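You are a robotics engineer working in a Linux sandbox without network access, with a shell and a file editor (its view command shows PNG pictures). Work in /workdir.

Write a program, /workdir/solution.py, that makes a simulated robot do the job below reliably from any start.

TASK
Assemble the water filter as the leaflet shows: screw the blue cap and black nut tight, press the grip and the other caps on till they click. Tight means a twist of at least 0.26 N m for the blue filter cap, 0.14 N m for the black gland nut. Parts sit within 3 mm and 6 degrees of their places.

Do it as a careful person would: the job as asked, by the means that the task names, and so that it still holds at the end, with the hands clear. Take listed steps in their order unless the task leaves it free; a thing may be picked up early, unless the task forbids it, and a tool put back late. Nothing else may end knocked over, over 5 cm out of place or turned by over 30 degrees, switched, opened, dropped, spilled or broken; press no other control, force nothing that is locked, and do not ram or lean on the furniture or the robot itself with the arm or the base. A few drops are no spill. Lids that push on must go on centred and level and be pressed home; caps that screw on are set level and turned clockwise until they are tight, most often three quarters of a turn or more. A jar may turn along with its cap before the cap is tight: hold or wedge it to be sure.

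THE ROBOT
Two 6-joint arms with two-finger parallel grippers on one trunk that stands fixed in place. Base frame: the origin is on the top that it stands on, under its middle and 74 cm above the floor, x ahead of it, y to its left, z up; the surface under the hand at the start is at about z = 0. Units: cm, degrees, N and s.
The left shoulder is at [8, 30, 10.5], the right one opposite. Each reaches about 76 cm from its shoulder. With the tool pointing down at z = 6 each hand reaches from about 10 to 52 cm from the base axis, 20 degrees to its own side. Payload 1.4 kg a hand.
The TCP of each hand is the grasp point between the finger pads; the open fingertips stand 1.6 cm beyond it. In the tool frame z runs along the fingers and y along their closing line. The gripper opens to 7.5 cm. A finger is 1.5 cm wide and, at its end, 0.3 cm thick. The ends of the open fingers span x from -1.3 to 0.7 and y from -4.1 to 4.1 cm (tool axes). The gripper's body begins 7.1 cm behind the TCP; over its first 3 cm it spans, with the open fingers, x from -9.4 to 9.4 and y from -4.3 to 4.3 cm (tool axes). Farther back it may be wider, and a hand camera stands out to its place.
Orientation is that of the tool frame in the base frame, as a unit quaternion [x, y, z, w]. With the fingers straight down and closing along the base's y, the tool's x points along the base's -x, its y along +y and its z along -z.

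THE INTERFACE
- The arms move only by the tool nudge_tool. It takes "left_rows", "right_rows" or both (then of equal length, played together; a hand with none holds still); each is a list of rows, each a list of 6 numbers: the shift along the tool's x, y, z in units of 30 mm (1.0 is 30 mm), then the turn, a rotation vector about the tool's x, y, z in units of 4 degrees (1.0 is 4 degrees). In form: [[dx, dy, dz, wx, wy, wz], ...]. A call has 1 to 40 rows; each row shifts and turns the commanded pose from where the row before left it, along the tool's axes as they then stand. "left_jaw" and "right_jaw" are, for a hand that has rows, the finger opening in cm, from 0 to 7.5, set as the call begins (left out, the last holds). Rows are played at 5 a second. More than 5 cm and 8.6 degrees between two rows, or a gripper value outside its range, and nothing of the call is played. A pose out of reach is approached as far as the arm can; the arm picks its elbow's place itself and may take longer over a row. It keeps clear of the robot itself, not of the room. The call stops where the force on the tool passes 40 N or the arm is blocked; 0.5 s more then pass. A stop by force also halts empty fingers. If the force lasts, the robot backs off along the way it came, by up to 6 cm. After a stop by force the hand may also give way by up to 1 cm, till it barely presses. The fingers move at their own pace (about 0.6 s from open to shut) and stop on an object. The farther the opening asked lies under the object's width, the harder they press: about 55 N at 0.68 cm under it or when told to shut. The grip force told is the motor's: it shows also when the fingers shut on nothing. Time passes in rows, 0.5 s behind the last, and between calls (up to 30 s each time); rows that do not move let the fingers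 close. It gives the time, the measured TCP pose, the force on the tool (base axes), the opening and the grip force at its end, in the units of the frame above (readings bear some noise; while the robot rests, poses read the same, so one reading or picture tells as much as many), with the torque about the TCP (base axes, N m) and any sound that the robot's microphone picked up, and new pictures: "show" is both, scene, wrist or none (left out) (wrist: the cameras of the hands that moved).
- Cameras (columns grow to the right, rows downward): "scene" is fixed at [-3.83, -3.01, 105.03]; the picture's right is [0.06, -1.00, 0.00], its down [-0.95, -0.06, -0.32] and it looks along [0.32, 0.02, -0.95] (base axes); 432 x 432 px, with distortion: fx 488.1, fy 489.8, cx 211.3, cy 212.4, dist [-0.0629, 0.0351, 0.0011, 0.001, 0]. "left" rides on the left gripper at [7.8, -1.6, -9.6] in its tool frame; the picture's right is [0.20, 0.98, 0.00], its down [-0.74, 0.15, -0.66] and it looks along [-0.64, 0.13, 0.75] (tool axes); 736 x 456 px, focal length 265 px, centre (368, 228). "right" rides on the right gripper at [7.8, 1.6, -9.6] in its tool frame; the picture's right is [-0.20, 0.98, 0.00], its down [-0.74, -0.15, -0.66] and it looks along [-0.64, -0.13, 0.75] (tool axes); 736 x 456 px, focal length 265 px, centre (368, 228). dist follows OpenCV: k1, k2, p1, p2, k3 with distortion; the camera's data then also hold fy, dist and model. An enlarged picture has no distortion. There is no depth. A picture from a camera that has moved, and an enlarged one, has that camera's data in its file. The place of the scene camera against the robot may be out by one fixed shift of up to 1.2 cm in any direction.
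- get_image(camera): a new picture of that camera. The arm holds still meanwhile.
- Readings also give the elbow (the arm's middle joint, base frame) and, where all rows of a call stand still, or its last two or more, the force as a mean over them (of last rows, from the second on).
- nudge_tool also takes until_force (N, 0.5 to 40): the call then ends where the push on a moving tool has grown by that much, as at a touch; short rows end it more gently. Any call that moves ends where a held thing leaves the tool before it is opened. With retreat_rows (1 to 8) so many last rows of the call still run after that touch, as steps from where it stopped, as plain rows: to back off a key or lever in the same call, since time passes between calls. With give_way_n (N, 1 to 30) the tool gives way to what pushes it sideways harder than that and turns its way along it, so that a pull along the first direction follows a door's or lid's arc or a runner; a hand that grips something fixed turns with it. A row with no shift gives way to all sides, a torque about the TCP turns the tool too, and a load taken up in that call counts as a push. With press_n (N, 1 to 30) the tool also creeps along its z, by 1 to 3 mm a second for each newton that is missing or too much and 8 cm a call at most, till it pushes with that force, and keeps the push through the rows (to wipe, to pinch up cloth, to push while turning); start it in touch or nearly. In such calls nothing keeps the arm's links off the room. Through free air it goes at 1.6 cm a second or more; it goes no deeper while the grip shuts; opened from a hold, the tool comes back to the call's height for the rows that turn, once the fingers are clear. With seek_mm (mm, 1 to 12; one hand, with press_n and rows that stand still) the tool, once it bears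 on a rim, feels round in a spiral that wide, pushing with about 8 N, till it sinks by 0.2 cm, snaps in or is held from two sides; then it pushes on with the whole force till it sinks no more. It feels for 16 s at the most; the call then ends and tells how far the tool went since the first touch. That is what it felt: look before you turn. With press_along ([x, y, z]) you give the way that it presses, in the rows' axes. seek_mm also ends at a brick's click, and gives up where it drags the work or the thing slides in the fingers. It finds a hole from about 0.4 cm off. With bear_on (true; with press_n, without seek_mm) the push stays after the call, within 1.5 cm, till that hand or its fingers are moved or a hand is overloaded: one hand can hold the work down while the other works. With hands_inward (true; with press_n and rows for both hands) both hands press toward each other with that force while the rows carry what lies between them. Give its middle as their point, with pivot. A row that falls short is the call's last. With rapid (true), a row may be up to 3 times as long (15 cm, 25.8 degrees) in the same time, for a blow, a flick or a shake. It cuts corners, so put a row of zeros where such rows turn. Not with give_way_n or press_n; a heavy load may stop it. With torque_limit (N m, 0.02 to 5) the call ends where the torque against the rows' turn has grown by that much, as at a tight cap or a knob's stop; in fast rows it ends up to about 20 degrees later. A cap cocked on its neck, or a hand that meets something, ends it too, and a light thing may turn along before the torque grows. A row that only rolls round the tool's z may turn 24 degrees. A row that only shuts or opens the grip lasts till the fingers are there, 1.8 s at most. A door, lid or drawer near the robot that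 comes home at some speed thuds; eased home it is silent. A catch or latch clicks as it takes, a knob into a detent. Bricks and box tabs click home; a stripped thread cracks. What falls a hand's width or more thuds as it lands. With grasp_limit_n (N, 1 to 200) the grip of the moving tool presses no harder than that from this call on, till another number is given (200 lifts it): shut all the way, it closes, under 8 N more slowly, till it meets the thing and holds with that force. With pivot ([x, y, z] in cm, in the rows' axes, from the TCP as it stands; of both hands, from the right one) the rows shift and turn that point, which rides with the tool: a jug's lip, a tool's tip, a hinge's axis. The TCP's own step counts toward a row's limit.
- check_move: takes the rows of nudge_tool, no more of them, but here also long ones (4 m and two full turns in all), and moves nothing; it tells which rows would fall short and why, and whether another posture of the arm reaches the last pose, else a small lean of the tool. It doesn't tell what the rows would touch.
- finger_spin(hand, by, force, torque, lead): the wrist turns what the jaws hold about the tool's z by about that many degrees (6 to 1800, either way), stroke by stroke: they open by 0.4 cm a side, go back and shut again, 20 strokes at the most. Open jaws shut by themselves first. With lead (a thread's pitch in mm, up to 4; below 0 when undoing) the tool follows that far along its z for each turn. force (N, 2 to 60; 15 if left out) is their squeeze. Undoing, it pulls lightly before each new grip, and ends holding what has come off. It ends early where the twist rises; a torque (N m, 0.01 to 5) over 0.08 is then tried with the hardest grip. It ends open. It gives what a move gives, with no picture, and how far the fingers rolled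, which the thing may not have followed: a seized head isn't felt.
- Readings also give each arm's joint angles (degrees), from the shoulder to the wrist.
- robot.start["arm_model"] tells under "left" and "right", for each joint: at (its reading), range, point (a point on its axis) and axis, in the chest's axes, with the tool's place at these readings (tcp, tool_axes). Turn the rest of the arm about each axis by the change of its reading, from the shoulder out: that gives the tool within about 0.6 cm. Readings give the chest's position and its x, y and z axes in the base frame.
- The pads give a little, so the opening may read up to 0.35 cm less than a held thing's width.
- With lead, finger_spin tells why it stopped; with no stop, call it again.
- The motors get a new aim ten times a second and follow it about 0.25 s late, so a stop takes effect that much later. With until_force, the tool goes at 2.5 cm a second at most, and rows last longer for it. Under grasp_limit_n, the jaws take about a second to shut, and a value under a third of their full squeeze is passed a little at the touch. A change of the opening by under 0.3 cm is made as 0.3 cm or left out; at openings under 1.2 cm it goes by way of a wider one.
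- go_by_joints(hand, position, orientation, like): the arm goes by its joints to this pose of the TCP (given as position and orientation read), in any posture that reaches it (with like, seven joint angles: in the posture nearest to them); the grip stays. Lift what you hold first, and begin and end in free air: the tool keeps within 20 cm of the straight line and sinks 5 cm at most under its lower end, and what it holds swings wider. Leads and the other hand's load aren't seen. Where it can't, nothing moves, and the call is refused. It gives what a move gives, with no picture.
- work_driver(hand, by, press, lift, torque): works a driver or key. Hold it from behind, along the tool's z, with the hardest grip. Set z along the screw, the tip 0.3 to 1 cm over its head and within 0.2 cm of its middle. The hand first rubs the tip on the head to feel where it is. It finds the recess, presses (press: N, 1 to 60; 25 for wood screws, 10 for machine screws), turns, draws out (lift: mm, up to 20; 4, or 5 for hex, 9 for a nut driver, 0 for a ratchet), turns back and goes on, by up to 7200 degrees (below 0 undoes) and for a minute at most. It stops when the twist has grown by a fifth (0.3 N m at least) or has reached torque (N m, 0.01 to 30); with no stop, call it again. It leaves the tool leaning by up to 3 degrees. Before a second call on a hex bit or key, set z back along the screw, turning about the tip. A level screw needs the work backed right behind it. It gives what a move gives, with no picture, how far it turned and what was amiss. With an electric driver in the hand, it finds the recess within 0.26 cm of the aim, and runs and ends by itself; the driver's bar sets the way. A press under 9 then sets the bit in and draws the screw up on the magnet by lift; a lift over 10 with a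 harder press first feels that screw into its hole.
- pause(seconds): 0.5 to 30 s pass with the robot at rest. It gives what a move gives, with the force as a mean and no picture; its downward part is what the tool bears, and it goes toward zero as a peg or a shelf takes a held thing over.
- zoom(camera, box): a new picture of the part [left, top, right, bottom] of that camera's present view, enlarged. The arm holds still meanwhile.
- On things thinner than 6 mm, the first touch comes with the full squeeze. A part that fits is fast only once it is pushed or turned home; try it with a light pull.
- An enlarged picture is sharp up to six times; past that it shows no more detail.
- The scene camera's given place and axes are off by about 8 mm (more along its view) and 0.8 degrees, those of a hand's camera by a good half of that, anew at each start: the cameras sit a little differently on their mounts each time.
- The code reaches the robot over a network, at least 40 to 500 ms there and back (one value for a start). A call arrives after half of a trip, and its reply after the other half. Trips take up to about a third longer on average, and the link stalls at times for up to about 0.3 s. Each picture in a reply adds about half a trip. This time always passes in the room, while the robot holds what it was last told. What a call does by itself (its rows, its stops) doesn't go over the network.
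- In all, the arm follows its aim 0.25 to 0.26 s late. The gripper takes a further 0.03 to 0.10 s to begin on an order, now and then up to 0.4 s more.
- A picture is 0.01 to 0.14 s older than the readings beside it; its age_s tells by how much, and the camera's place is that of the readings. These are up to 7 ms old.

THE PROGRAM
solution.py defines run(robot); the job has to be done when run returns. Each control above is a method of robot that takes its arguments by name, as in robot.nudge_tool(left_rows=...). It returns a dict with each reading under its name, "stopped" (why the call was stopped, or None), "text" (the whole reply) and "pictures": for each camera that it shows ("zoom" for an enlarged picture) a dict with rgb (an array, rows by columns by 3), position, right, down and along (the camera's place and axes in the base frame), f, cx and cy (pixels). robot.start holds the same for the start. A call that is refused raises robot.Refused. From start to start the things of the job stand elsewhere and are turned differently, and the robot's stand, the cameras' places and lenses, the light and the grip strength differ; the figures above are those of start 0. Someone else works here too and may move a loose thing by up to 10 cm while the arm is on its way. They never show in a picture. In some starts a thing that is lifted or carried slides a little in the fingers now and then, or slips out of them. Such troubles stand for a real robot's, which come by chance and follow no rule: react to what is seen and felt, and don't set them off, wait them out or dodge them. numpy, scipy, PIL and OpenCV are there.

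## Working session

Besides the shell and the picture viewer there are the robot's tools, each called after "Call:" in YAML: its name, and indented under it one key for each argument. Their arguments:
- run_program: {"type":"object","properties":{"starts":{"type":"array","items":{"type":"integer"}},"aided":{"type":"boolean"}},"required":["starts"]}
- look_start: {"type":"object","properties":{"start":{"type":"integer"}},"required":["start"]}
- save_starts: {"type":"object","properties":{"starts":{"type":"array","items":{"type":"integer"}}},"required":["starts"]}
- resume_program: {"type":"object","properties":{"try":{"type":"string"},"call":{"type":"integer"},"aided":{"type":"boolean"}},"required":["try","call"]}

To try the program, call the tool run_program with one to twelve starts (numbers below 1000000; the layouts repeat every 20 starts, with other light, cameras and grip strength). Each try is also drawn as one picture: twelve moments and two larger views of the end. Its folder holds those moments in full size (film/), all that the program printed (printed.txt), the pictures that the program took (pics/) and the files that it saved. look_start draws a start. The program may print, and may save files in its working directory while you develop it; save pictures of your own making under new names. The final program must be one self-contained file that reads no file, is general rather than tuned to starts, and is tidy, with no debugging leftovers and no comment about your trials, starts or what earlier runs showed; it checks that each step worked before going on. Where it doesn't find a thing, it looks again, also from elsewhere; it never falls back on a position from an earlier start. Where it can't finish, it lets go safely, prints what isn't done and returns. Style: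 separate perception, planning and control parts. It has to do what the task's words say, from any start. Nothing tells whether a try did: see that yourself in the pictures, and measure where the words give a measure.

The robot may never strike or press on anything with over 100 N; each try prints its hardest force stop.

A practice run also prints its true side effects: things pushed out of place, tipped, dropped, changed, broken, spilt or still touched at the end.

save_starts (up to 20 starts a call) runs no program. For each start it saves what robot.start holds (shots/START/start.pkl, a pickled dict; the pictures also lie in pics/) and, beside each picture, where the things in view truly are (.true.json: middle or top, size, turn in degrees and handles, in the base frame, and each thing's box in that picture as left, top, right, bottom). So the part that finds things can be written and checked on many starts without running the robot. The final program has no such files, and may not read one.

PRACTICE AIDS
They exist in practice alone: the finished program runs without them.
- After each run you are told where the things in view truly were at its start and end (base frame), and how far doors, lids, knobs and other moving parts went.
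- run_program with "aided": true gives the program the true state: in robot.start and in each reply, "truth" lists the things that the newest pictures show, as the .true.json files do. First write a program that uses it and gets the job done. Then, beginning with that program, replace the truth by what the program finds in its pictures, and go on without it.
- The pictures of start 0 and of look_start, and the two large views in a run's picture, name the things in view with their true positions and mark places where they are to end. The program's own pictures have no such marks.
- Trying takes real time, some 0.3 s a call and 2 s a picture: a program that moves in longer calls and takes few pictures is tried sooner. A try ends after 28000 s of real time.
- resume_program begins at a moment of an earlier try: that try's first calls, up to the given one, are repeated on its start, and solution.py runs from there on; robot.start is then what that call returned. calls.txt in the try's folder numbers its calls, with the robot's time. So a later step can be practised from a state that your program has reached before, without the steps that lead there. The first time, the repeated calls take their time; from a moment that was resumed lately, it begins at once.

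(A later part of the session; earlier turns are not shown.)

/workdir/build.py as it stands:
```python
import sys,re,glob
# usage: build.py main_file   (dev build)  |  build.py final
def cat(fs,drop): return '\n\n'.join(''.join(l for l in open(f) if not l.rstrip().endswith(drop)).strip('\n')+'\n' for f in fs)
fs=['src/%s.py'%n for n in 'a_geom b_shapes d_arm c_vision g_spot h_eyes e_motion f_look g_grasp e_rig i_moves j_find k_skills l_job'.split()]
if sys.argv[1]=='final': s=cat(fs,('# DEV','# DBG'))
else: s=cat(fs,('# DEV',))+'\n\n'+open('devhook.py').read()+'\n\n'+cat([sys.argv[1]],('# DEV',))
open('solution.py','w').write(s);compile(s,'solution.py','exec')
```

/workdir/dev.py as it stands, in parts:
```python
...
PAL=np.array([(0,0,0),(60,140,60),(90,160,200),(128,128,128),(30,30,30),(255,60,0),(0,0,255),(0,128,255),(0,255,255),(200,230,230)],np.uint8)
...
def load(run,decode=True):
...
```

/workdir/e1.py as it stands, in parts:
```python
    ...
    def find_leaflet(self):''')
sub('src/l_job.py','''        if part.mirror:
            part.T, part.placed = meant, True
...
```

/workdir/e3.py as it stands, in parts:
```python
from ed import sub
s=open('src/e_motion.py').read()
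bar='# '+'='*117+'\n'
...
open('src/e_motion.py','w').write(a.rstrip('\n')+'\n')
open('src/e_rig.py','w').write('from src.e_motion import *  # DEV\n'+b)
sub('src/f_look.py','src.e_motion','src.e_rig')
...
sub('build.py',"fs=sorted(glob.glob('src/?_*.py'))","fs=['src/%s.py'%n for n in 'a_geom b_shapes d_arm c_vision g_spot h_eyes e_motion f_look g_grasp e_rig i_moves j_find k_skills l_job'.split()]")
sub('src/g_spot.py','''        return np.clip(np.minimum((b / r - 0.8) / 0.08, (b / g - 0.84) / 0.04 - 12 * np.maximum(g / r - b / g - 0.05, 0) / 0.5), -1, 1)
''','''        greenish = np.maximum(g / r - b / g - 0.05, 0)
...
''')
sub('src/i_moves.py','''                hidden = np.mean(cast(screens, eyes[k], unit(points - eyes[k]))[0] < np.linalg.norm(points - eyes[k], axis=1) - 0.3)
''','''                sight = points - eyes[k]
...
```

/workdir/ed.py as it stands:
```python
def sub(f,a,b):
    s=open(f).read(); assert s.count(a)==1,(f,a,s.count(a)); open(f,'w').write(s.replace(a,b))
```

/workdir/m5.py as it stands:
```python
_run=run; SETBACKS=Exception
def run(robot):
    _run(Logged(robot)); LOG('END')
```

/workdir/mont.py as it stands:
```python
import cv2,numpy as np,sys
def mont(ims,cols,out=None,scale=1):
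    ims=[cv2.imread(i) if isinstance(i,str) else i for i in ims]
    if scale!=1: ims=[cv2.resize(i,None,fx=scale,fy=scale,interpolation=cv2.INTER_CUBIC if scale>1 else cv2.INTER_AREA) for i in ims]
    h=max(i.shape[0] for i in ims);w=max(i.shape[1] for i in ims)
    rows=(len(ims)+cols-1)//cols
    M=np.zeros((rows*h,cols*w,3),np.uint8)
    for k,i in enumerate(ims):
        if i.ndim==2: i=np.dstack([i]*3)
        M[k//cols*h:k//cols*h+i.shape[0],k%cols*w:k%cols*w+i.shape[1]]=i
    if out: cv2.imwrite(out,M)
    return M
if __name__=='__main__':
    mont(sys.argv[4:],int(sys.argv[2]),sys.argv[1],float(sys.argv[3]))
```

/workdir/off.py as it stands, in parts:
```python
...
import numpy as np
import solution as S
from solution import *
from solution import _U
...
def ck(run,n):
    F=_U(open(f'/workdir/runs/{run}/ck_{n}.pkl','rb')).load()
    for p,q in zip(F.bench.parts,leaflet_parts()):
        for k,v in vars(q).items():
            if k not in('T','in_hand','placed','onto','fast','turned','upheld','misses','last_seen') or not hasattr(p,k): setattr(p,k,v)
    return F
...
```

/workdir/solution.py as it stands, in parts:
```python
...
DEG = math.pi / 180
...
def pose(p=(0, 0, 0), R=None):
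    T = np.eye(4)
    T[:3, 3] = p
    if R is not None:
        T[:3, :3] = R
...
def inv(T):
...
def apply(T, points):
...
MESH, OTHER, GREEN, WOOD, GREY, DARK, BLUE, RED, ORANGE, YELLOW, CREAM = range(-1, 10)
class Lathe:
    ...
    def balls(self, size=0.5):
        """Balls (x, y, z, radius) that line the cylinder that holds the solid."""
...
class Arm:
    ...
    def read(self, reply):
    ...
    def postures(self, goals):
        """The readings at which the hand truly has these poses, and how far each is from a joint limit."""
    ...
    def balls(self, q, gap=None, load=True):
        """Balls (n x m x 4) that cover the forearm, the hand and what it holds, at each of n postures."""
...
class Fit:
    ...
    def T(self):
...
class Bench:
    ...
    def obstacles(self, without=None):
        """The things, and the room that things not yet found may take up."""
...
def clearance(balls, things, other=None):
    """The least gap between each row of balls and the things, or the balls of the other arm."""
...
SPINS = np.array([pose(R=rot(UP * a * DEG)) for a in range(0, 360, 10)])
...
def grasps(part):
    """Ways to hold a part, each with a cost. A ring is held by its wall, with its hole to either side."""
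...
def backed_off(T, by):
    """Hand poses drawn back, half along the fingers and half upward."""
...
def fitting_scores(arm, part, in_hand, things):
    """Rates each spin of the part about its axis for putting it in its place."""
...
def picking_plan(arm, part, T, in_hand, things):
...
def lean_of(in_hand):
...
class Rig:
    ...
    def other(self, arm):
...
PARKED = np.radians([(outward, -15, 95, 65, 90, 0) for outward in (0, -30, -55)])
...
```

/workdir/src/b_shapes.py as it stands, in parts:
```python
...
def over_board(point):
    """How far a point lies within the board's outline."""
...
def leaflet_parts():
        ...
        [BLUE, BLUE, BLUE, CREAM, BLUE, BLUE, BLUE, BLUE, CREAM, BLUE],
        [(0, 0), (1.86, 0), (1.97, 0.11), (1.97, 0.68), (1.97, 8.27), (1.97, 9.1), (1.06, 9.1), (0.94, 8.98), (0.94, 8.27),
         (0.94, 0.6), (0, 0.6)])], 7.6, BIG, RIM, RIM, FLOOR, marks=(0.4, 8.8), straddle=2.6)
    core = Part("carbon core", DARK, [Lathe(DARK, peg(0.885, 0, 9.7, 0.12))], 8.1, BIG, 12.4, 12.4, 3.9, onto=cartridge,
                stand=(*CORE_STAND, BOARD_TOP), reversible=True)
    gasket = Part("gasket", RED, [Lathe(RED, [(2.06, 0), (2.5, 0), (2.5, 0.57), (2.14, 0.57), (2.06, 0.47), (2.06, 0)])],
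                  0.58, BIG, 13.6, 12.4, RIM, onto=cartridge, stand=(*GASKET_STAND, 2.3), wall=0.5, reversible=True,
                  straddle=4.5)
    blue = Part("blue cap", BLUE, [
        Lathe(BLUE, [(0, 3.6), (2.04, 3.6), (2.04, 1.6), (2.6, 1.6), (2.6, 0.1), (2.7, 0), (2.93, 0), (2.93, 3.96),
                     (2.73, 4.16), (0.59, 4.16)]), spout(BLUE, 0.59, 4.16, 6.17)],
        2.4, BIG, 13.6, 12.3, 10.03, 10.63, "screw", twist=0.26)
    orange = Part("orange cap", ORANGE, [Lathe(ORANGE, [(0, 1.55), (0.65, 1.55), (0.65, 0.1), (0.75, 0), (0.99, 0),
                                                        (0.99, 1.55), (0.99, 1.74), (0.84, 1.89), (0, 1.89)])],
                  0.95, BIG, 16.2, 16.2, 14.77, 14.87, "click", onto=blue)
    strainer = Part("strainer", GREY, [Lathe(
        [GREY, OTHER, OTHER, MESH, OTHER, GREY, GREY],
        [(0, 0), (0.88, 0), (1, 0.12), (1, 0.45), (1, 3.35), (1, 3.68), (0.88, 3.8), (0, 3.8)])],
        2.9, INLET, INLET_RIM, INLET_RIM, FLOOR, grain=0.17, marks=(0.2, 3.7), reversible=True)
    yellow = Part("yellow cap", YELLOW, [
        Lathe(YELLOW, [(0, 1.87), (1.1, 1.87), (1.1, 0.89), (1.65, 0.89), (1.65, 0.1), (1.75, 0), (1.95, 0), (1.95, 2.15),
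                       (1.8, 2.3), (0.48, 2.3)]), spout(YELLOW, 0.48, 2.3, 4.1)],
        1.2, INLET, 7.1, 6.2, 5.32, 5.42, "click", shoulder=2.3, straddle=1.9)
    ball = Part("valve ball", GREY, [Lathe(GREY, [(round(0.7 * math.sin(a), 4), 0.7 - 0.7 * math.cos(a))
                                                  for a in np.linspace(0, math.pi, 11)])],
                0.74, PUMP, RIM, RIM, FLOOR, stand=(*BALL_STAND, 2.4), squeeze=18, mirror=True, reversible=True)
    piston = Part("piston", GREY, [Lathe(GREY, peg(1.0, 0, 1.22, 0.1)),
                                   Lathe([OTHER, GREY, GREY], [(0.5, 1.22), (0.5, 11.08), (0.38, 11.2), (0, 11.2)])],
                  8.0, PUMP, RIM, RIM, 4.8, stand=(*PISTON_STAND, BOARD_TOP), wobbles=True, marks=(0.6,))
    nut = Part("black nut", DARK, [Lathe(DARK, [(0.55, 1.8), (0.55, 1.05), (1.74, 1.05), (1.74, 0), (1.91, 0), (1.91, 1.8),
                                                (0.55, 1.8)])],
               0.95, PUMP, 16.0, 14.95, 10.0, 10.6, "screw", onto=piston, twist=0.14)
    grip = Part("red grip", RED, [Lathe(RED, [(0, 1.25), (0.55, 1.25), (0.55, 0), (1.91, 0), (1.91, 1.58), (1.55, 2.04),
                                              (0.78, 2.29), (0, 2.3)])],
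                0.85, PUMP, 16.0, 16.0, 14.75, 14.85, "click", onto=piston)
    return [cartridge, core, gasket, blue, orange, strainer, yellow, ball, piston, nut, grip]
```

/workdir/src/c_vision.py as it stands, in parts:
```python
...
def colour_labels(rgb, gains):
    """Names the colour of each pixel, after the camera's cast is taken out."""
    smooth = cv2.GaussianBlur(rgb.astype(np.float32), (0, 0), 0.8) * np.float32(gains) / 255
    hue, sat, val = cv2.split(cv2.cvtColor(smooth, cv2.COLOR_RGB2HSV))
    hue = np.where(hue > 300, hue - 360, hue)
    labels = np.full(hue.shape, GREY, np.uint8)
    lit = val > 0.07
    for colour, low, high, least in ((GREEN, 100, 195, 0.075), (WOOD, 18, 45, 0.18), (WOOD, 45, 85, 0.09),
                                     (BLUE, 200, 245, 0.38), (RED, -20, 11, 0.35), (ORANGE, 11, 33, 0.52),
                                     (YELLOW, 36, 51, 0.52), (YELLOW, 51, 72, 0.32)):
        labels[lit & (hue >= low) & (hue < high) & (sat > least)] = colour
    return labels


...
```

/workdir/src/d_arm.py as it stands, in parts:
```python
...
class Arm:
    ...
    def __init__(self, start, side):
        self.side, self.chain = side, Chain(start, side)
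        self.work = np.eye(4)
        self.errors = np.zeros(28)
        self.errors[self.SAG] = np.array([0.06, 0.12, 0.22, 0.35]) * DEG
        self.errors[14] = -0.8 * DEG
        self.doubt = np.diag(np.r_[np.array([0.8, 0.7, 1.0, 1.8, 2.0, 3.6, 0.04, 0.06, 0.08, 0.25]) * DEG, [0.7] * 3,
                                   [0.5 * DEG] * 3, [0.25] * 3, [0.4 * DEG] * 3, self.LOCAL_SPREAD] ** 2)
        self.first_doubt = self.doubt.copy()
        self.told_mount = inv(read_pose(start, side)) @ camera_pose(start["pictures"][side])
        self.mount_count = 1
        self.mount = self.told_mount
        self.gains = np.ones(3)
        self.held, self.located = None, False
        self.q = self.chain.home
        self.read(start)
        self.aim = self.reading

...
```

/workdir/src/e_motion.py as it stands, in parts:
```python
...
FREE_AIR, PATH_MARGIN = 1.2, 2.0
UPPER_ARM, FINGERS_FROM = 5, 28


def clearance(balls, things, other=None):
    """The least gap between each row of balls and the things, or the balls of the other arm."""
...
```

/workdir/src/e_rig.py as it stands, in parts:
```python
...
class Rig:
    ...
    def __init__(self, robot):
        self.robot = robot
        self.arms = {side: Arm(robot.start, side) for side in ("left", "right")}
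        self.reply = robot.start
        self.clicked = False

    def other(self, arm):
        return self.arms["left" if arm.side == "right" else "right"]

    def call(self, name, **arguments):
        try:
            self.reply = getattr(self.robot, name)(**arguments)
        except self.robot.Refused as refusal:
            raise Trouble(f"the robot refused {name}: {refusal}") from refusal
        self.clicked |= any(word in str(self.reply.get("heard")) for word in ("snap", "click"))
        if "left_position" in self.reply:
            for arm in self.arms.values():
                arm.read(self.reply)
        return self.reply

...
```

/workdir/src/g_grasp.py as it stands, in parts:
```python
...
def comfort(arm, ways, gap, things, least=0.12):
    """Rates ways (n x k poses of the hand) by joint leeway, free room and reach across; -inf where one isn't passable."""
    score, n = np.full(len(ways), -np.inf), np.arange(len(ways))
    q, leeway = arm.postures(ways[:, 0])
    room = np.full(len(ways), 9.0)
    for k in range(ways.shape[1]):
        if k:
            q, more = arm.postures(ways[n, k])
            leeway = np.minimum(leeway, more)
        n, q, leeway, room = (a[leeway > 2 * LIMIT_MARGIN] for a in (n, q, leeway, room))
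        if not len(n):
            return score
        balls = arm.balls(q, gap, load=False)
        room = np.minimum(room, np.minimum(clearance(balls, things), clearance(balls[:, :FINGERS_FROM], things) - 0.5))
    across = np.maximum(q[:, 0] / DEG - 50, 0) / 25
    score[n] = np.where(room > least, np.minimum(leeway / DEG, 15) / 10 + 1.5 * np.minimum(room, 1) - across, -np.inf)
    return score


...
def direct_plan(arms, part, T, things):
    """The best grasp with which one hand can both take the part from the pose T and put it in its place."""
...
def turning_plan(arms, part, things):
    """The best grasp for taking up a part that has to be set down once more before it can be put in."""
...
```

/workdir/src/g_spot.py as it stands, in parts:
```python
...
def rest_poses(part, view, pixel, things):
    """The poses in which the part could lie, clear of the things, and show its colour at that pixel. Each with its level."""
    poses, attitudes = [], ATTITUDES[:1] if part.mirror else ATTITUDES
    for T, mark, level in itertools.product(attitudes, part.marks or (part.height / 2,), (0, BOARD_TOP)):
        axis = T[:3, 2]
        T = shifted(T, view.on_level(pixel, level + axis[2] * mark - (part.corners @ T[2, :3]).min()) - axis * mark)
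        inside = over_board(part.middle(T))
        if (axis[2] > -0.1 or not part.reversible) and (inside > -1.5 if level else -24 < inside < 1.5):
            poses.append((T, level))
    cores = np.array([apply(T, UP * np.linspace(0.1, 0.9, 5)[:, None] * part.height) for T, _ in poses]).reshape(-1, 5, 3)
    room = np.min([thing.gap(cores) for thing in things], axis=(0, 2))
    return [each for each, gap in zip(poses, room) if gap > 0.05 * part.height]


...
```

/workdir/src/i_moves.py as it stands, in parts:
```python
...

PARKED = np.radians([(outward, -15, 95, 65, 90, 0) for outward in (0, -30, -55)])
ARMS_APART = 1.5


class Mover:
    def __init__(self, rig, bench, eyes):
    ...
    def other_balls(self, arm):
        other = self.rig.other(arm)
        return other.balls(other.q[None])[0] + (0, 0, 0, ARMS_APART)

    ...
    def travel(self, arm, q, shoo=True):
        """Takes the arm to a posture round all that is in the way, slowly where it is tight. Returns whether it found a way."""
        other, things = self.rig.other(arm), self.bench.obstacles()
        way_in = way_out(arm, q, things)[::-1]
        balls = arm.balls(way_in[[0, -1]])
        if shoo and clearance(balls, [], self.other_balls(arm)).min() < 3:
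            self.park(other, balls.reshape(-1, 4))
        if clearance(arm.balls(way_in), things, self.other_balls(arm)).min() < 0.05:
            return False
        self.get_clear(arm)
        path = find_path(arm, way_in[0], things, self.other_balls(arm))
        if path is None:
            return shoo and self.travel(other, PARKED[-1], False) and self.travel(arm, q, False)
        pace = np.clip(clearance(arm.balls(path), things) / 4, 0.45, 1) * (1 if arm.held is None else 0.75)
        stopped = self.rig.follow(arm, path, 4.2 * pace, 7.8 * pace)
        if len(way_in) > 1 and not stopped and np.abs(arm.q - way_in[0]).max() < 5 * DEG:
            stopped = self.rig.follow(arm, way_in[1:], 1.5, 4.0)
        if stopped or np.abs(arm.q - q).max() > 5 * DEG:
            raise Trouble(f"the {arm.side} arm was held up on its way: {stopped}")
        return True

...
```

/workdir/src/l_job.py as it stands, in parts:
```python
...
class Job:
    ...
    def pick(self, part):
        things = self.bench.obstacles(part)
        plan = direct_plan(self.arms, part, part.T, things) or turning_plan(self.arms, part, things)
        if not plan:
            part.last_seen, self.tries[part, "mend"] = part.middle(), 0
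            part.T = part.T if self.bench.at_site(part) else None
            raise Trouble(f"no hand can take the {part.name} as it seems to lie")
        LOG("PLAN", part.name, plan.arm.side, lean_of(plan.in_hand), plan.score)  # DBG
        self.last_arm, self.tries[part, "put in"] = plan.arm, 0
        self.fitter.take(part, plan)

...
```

```bash
cd /workdir && python - <<'EOF'
from ed import sub
sub('build.py',"open('solution.py','w').write(s)","open(sys.argv[2] if len(sys.argv)>2 else 'solution.py','w').write(s)")
s=open('off.py').read().replace('import solution as','import devsol as').replace('from solution import','from devsol import'); open('off.py','w').write(s)
EOF
python build.py m5.py devsol.py; export OMP_NUM_THREADS=1 OPENBLAS_NUM_THREADS=1; cat > t31.py <<'EOF'
from off import *
import glob
run='025_start406'
cks=sorted(int(c.split('_')[-1][:-4]) for c in glob.glob('runs/'+run+'/ck_*.pkl')); F=ck(run,cks[-1])
g=F.bench.parts[-1]; print([p.placed for p in F.bench.parts])
g.T=pose(apply(F.bench.base,(18,27.9,0))*(1,1,0)); g.placed=False; g.misses=[]; g.upheld=False
things=F.bench.obstacles(g)
for arm in F.arms:
    arm.held=None
    for ih,c in grasps(g):
        pl=picking_plan(arm,g,g.T,ih,things); fs=fitting_scores(arm,g,ih,things).max()
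        hands=g.T@SPINS@inv(ih); q,lee=arm.postures(hands)
        o=F.rig.other(arm); ex=''
        if pl:
            qq=arm.postures(np.array([pl.hand,backed_off(pl.hand,4)]))[0]
            ex=[clearance(arm.balls(qq),[],o.balls(P[None])[0]).round(1) for P in PARKED], (qq[0]/DEG).round()
        k=lee.argmax()
        print(arm.side,round(lean_of(ih)),round(pl.score,2),round(fs,2),'lee',(lee.max()/DEG).round(1),(q[k]/DEG).round(),'self',clearance(arm.balls(q[k][None]),[]).round(1),ex)
EOF
python t31.py
```

```text
[True, True, True, True, True, True, True, True, True, True, False]
left -10 1.89 -inf lee 13.0 [ 19. -12. 143.  58.  91.  -2.] self [-4.4] ([array([1.2, 1.3]), array([1.2, 1.3]), array([1.2, 1.3])], array([ -3., -16., 146.,  58.,  87.,  26.]))
left -5 -inf -inf lee 12.1 [ 19. -19. 145.  56.  91.  -2.] self [-4.7] 
left 0 -inf -inf lee 11.3 [ 19. -25. 148.  55.  91.  -2.] self [-4.7] 
left 5 -inf -inf lee 10.4 [ 18. -32. 150.  55.  91.  -2.] self [-4.4] 
left 10 -inf -inf lee 9.7 [ 13. -39. 153.  56.  96.  32.] self [-1.1] 
left 15 -inf -inf lee 9.9 [ 18. -38. 152.  68. 105. 107.] self [-2.5] 
left 20 -inf -inf lee 10.0 [ 26. -36. 152.  68. 110. 107.] self [-2.2] 
left 25 -inf -inf lee 9.9 [ 36. -36. 152.  68. 115. 106.] self [-2.] 
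left 30 -inf 2.08 lee 9.6 [ 45. -36. 153.  69. 119. 107.] self [-2.2] 
left 35 -inf 2.54 lee 9.2 [ 56. -37. 154.  70. 124. 108.] self [-2.7] 
left 40 -inf 2.89 lee 8.2 [ -34.  -40.  157.   72.   54. -108.] self [-3.3] 
left 45 -inf 3.0 lee 7.1 [ 83. -47. 160.  75. 134. 107.] self [-3.3] 
left 50 -inf 3.0 lee -3.0 [102. -45. 163.  82. 136. 121.] self [-2.5] 
left 55 -inf 3.0 lee -20.2 [104. -27. 162.  80. 134. 138.] self [-2.7] 
left 60 -inf 3.0 lee -30.8 [111. -17. 162.  80. 132. 149.] self [-2.9] 
left 65 -inf 3.0 lee -38.3 [106.  -3. 158.  78. 131. 156.] self [-3.3] 
right -10 -inf -inf lee -4.0 [74. 75. 10. 85. 81. 80.] self [9.] 
right -5 -inf -inf lee -4.0 [75. 75. 10. 85. 86. 80.] self [9.] 
right 0 -inf -inf lee -4.0 [77. 74. 11. 84. 91. 81.] self [9.] 
right 5 -inf -inf lee -4.0 [78. 74. 11. 84. 96. 82.] self [9.] 
right 10 -inf -inf lee -4.0 [ 80.  73.  11.  83. 101.  82.] self [9.] 
right 15 -inf 2.48 lee -4.0 [ 81.  73.  11.  83. 106.  83.] self [9.] 
right 20 -inf 3.0 lee -4.0 [ 83.  73.  11.  83. 111.  84.] self [9.] 
right 25 -inf 3.0 lee -4.0 [ 84.  73.  11.  82. 116.  85.] self [9.] 
right 30 -inf 3.0 lee 6.4 [81. 57. 45. 46. 92.  4.] self [9.] 
right 35 0.09 3.0 lee 11.4 [81. 50. 60. 33. 92.  4.] self [9.] ([array([-2.4, -0.8]), array([-1.8, -0.6]), array([-1. , -0.3])], array([ 79.,  52.,  56.,  37.,  79., -14.]))
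right 40 0.51 3.0 lee 15.1 [81. 45. 71. 22. 92.  4.] self [9.] ([array([-1.9, -0.1]), array([-1.1,  0.2]), array([-0.3,  0.5])], array([ 78.,  47.,  67.,  26.,  77., -14.]))
right 45 -inf 3.0 lee 18.2 [81. 41. 80. 11. 92.  5.] self [9.] 
right 50 -inf 3.0 lee 20.9 [81. 38. 88.  1. 92.  5.] self [9.] 
right 55 -inf 3.0 lee 23.2 [81. 37. 95. -9. 92.  5.] self [9.] 
right 60 -inf 3.0 lee 25.2 [ 81.  36. 101. -20.  92.   5.] self [9.] 
right 65 -inf 2.89 lee 25.6 [ 75.  37. 102. -26.  69.  -7.] self [9.] 
```

```bash
cd /workdir && cat > e4.py <<'EOF'
from ed import sub
# the other arm's upper arm counts in the rating of a grasp
sub('src/i_moves.py','''PARKED = np.radians([(outward, -15, 95, 65, 90, 0) for outward in (0, -30, -55)])
ARMS_APART = 1.5


''','')
sub('src/e_motion.py','''UPPER_ARM, FINGERS_FROM = 5, 28
''','''UPPER_ARM, FINGERS_FROM = 5, 28
PARKED = np.radians([(outward, -15, 95, 65, 90, 0) for outward in (0, -30, -55)])
ARMS_APART = 1.5
''')
sub('src/g_grasp.py','''    room = np.full(len(ways), 9.0)
''','''    room, neighbour = np.full(len(ways), 9.0), arm.other.balls(PARKED[-1:])[0, :UPPER_ARM] + (0, 0, 0, ARMS_APART)
''')
sub('src/g_grasp.py','''        room = np.minimum(room, np.minimum(clearance(balls, things), clearance(balls[:, :FINGERS_FROM], things) - 0.5))
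''','''        room = np.min([room, clearance(balls, things), clearance(balls[:, :FINGERS_FROM], things, neighbour) - 0.5], axis=0)
''')
sub('src/e_rig.py','''        self.reply = robot.start
        self.clicked = False

    def other(self, arm):
        return self.arms["left" if arm.side == "right" else "right"]
''','''        self.arms["left"].other, self.arms["right"].other = self.arms["right"], self.arms["left"]
        self.reply = robot.start
        self.clicked = False
''')
sub('src/d_arm.py','''        self.held, self.located = None, False
''','''        self.other, self.held, self.located = None, None, False
''')
import glob
for f in glob.glob('src/*.py'):
    s=open(f).read(); t=s.replace('self.rig.other(arm)','arm.other')
    if t!=s: open(f,'w').write(t)
sub('src/i_moves.py','''        other = arm.other
        return other.balls(other.q[None])[0]''','''        return arm.other.balls(arm.other.q[None])[0]''')
sub('src/l_job.py','''        plan = direct_plan(self.arms, part, part.T, things) or turning_plan(self.arms, part, things)
''','''        plan = direct_plan(self.arms, part, part.T, things)
        if not plan or len(part.misses) > 3:
            plan = max(plan, turning_plan(self.arms, part, things))
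''')
sub('off.py','''    return F
''','''    F.arms[0].other,F.arms[1].other=F.arms[1],F.arms[0]
    return F
''')
EOF
python e4.py; grep -n "\.other" src/*.py | cut -c1-150; python build.py m5.py devsol.py; cat > t32.py <<'EOF'
from off import *
import glob
run=sys.argv[1]
cks=sorted(int(c.split('_')[-1][:-4]) for c in glob.glob('runs/'+run+'/ck_*.pkl')); F=ck(run,cks[-1])
for a in F.arms: a.held=None
PS=F.bench.parts
for name,ys in [('red grip',range(10,47,4)),('strainer',range(10,47,4)),('blue cap',range(-46,-9,4)),('orange cap',range(-46,-9,4))]:
    g=[p for p in PS if p.name==name][0]; k=PS.index(g)
    for i,p in enumerate(PS): p.placed=i<k; p.T=pose((*p.site,p.seat)) if i<k else None if p.stand is None else pose(p.stand); p.misses=[]
    print(name,'   ',*[f'{y:4d}' for y in ys])
    for x in (13,16,19,22):
        o=[]
        for y in ys:
            g.T=pose(apply(F.bench.base,(x,y,0))*(1,1,0)); g.upheld=False
            if over_board(g.T[:3,3])>-g.radius: o.append('   .'); continue
            things=F.bench.obstacles(g)
            pl=direct_plan(F.arms,g,g.T,things); tag='d'
            if not pl: pl=turning_plan(F.arms,g,things); tag='t'
            o.append(f'{tag}{pl.arm.side[0]}{lean_of(pl.in_hand):.0f}'.rjust(4) if pl else 'NONE')
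        print(f'   x={x}     ',*o,flush=True)
EOF
export OMP_NUM_THREADS=1 OPENBLAS_NUM_THREADS=1; (timeout 500 python t32.py 025_start406 > o1.txt 2>&1 &  timeout 500 python t32.py 025_start410 > o2.txt 2>&1; wait); cat o1.txt o2.txt
```

```text
src/d_arm.py:94:        self.other, self.held, self.located = None, None, False
src/e_rig.py:37:        self.arms["left"].other, self.arms["right"].other = self.arms["right"], self.arms["left"]
src/g_grasp.py:49:    room, neighbour = np.full(len(ways), 9.0), arm.other.balls(PARKED[-1:])[0, :UPPER_ARM] + (0, 0, 0, ARMS_APART)
src/h_eyes.py:114:        fit = make_out(part, (close, self.others(part)), poses, things)
src/h_eyes.py:130:        fit = part_fit(part, part.T, [(view, self.others(part))], part.middle(), prior)
src/h_eyes.py:141:        fit = part_fit(part, arm.T @ part.centred(part.in_hand), [(view, self.others(part))], apply(arm.T, PAD), prior)
src/h_eyes.py:170:        return [(view, self.others(part)) for view in views]
src/i_moves.py:12:        return arm.other.balls(arm.other.q[None])[0] + (0, 0, 0, ARMS_APART)
src/i_moves.py:27:        other, things = arm.other, self.bench.obstacles()
src/i_moves.py:30:        if shoo and clearance(balls, [], self.other_balls(arm)).min() < 3:
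src/i_moves.py:32:        if clearance(arm.balls(way_in), things, self.other_balls(arm)).min() < 0.05:
src/i_moves.py:35:        path = find_path(arm, way_in[0], things, self.other_balls(arm))
src/i_moves.py:48:        room = clearance(arm.balls(PARKED), [], self.other_balls(arm) if keep_off is None else keep_off)
src/j_find.py:98:        links = self.mover.other_balls(arm)[:12]
src/k_skills.py:113:        part, watcher = arm.held, arm.other
src/k_skills.py:239:        self.mover.park(arm.other)
red grip       10   14   18   22   26   30   34   38   42   46
   x=13      dr30 dl40 dl35 dr40 NONE NONE NONE tl-40 tl-0 dl35
   x=16      dr20 dr25 dr30 dr35 tl-20 NONE NONE tl-15 dl30 dl35
   x=19      dr20 dr20 dr20 dr30 dr40 tl-5 tl-10 tl-0 dl35 dl35
   x=22      dr20 dr20 dr25 dl40 dl35 dl35 dl30 dl35 dl40 dl35
strainer       10   14   18   22   26   30   34   38   42   46
   x=13      dl25 dl25 dl25 dl-10 NONE NONE NONE tl-40 dl-10 dl20
   x=16      dl20 dl25 dl20 dl-10 dr50 NONE tl-40 dl-10 dl20 dl20
   x=19      dl20 dl20 dl20 dl20 dl-10 dl-10 dl-10 dl20 dl20 dl20
   x=22      dl20 dl20 dl20 dl20 dl20 dl20 dl20 dl20 dl20 dl20
blue cap      -46  -42  -38  -34  -30  -26  -22  -18  -14  -10
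   x=13      dr20 dr20 dr-10 tr-35 NONE tl50 dl45 dr15 dr20 dr25
   x=16      dr20 dr20 dr15 dr-10 dr-10 dr-10 dr10 dr20 dr20 dr20
   x=19      dr20 dr20 dr20 dr15 dr15 dr15 dr20 dr20 dr20 dr20
   x=22      dr20 dr20 dr20 dr15 dr15 dr20 dr20 dr15 dr20 dr20
orange cap      -46  -42  -38  -34  -30  -26  -22  -18  -14  -10
   x=13      dr20 dr20 dr-10 tr-30 NONE NONE dr-10 dr20 dr20 dr25
   x=16      dr20 dr20 dr20 dr-10 dr-10 dr-10 dr10 dr20 dr20 dr20
   x=19      dr20 dr20 dr20 dr20 dr20 dr20 dr20 dr20 dr20 dr20
   x=22      dr20 dr20 dr20 dr20 dr20 dr20 dr20 dr20 dr20 dr20
red grip       10   14   18   22   26   30   34   38   42   46
   x=13      dr20 dr20 dr25 dr40 NONE NONE NONE tl-5 dl30 dl30
   x=16      dr20 dr20 dr25 dr35 tl-15 tl-25 tl-5 tl-0 dl35 dl35
   x=19      dr20 dr20 dr20 dl25 tl-0 NONE dl30 dl35 dl35 dl35
   x=22         .    .    .    .    .    .    . dl30 dl30 dl35
strainer       10   14   18   22   26   30   34   38   42   46
   x=13      dl25 dl30 dl10 dl-10 NONE NONE NONE dl-10 dl20 dl20
   x=16      dl25 dl25 dl20 dl-10 dr45 tl-35 dl-10 dl10 dl20 dl20
   x=19      dl25 dl20 dl20 dl20 dl10 dl-10 dl10 dl20 dl20 dl20
   x=22         .    .    .    .    .    . dl20 dl20 dl20 dl20
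blue cap      -46  -42  -38  -34  -30  -26  -22  -18  -14  -10
   x=13      dr15 dr-10 NONE NONE NONE NONE dr-10 dr15 dr20 dr15
   x=16      dr15  dr5 tr-40 NONE NONE NONE dr-10 dr25 dr20 dr20
   x=19      dr15 dr15 dr-10 tr-30 tr-35 tr-25 dr10 dr20 dr20 dr15
   x=22         .    .    .    .    .    .    .    .    .    .
orange cap      -46  -42  -38  -34  -30  -26  -22  -18  -14  -10
   x=13      dr20 dr-10 NONE NONE NONE NONE dr-10 dr20 dr20 dr25
   x=16      dr20 dr10 tr-20 NONE NONE NONE dl40 dr20 dr20 dr20
   x=19      dr20 dr20 dr-10 tr-30 NONE dr-10 dr10 dr20 dr20 dr20
   x=22      dr20 dr20 dr15 NONE NONE dr10 dr25 dr25 dr30 tl20
```

```bash
cd /workdir && python - <<'EOF'
import glob,json,numpy as np,cv2
from mont import mont
fs=sorted(glob.glob('runs/031_start606/pics/*_zoom.json'))
print(json.load(open(fs[0])).keys())
out=[]
for f in fs:
    j=json.load(open(f)); n=int(f.split('/')[-1][:3])
    if n<480: continue
    p=np.array(j['position']); a=np.array(j['along']); r=np.array(j['right']); d=np.array(j['down'])
    im=cv2.imread(f[:-4]+'png'); ray=a+r*(im.shape[1]/2-j['cx'])/j['f']+d*(im.shape[0]/2-j['cy'])/j['f']
    g=p+ray*(1.5-p[2])/ray[2]
    if np.hypot(g[0]-25,g[1]-2.4)<11 and p[2]<45 and j['f']>700:
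        im=(255*(im/255.)**.7).astype(np.uint8); cv2.putText(im,f'{n} {g[:2].round(1)} z{p[2]:.0f}',(5,30),0,1,(0,0,255),2); out.append(im)
print(len(out)); mont(out[:16],4,'m.png',.42)
EOF
```

```text
dict_keys(['position', 'right', 'down', 'along', 'f', 'cx', 'cy', 'age_s'])
3
```

View /workdir/m.png

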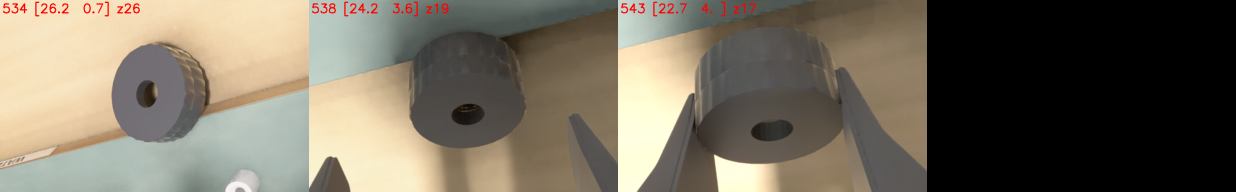

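```bash
cd /workdir && python - <<'EOF'
import glob,json,numpy as np,cv2
from mont import mont
fs=sorted(glob.glob('runs/031_start606/pics/*_zoom.png'))
out=[]
for f in fs:
    n=int(f.split('/')[-1][:3])
    if 478<n<545:
        im=cv2.imread(f); im=(255*(im/255.)**.7).astype(np.uint8); cv2.putText(im,f'{n}',(5,40),0,1.4,(0,0,255),3); out.append(im)
print(len(out)); mont(out[-20:],5,'m.png',.36)
EOF
```

```text
22
```

View /workdir/m.png

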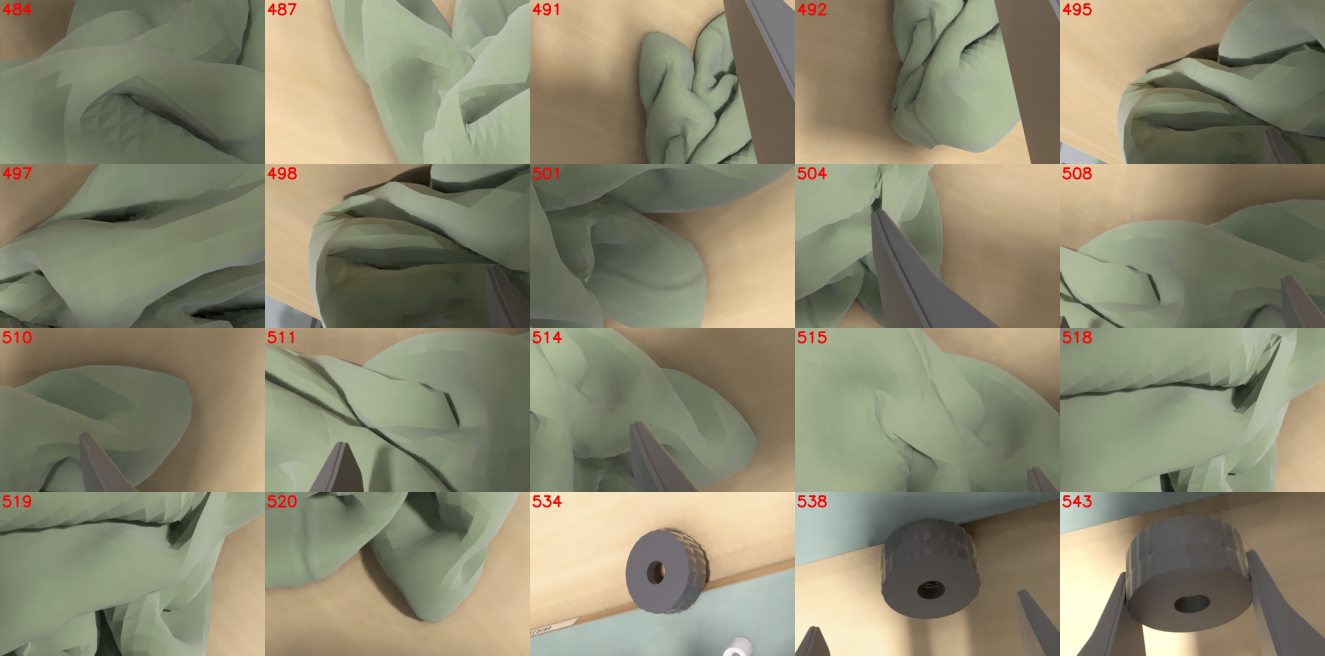

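```bash
cd /workdir && python - <<'EOF'
from dev import *
import glob,json
out=[]
for n in (484,491,495,508,514,518):
    f=f'runs/031_start606/pics/{n}_zoom'; j=json.load(open(f+'.json'))
    rgb=cv2.imread(f+'.png')[:,:,::-1]
    p=np.array(j['position']); a=np.array(j['along']); r=np.array(j['right']); d=np.array(j['down'])
    ray=a+r*(rgb.shape[1]/2-j['cx'])/j['f']+d*(rgb.shape[0]/2-j['cy'])/j['f']; g=p+ray*(1-p[2])/ray[2]
    hsv=cv2.cvtColor(cv2.GaussianBlur(rgb.astype(np.float32)/255,(0,0),1),cv2.COLOR_RGB2HSV)[130:330,270:470].reshape(-1,3)
    print(n,'work',g[:2]-(33.8,-11),np.percentile(hsv,[10,50,90],axis=0).T.round(2).tolist())
    out+= [rgb[:,:,::-1].copy(),PAL[colour_labels(rgb,(1,1,1))]]
mont(out,4,'m.png',.4)
import re
P={}
for f in glob.glob('shots/*/pics/*.true.json'):
    T={t['name']:t for t in json.load(open(f))['things']}
    if 'filter pump body' in T:
        b=np.array(T['filter pump body']['centre'])
        for n,t in T.items(): P.setdefault(n,[]).append(np.array(t['centre'])-b*(1,1,0))
for n,v in P.items(): print(n,np.min(v,0),np.max(v,0))
EOF
```

```text
484 work [-17.23 -65.3 ] [[78.85, 82.17, 92.26], [0.18, 0.25, 0.27], [0.17, 0.33, 0.44]]
491 work [-13.35 -59.1 ] [[34.84, 81.75, 87.55], [0.2, 0.26, 0.45], [0.22, 0.38, 0.54]]
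495 work [-22.79 -68.84] [[34.65, 72.91, 86.79], [0.18, 0.28, 0.43], [0.16, 0.34, 0.59]]
508 work [-14.57 -61.32] [[34.93, 77.41, 85.13], [0.2, 0.27, 0.42], [0.28, 0.32, 0.43]]
514 work [-11.51 -61.33] [[53.96, 81.93, 86.86], [0.18, 0.26, 0.27], [0.28, 0.37, 0.42]]
518 work [-17.14 -67.41] [[82.35, 85.23, 87.84], [0.18, 0.25, 0.26], [0.34, 0.55, 0.58]]
cream ceramic cartridge [  4.6 -18.1   4.3] [17.6 11.4  6.1]
black carbon core [  9.  -26.    6.4] [  9.  -26.    6.4]
mesh strainer [-11.8   8.6   1.9] [18.6 43.2  3.4]
steel valve ball [-4.  16.   3.1] [-4.  16.   3.1]
pump piston [ 9.  17.   7.1] [ 9.  17.   7.1]
blue filter cap [-17.3 -30.9   2.7] [-4.3 -1.7  4.6]
orange dust cap [-10.3 -42.4   1. ] [ 18.9 -23.5   2.5]
yellow inlet cap [-11.8  17.7   1.6] [19.8 50.4  3.6]
black gland nut [-12.4   6.5   0.9] [18.5 43.2  2.4]
red palm grip [-12.2   8.9   1.2] [18.6 43.3  2.7]
filter pump body [0.  0.  6.3] [0.  0.  6.3]
water filter board [3.  0.  1.8] [3.  0.  1.8]
water filter leaflet [24.7 -6.3 13.3] [30.8  7.7 13.3]
green hiking shorts [-10.9 -68.3   3.3] [-10.9 -68.3   3.3]
red gasket [ -3.1 -17.    2.6] [ -3.  -17.    2.6]
steel pot arm [ -9.9  25.1 -27.1] [ -9.9  30.1 -27.1]
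```

View /workdir/m.png

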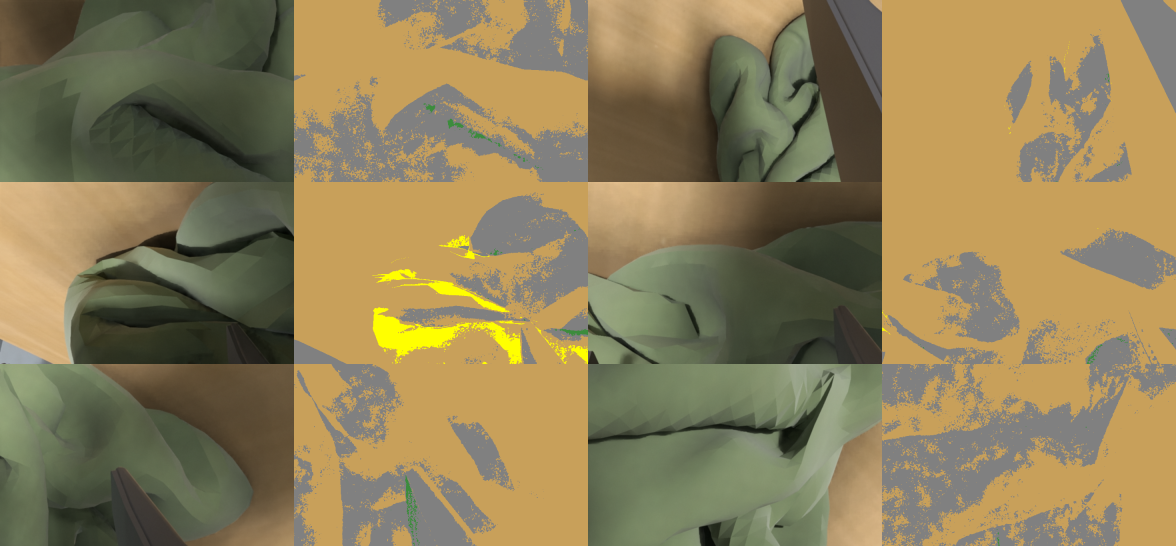

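```bash
cd /workdir && cat > e5.py <<'EOF'
from ed import sub
sub('src/c_vision.py','''    for colour, low, high, least in ((GREEN, 100, 195, 0.075), (WOOD, 18, 45, 0.18), (WOOD, 45, 85, 0.09),
                                     (BLUE, 200, 245, 0.38), (RED, -20, 11, 0.35), (ORANGE, 11, 33, 0.52),
                                     (YELLOW, 36, 51, 0.52), (YELLOW, 51, 72, 0.32)):
''','''    for colour, low, high, least in ((GREEN, 100, 195, 0.075), (GREEN, 85, 100, 0.12), (WOOD, 18, 45, 0.18),
                                     (WOOD, 45, 85, 0.09), (BLUE, 200, 245, 0.38), (RED, -20, 11, 0.35),
                                     (ORANGE, 11, 33, 0.52), (YELLOW, 36, 51, 0.52), (YELLOW, 51, 72, 0.32)):
''')
sub('src/g_spot.py','-24 < inside < 1.5','-18 < inside < 1.5')
EOF
python e5.py; python build.py m5.py && python chk.py solution.py | grep -v " top$"; cp -r src bak/src_032
```

```text
unused RESTORE
unused AIDED
unused KEEP
```

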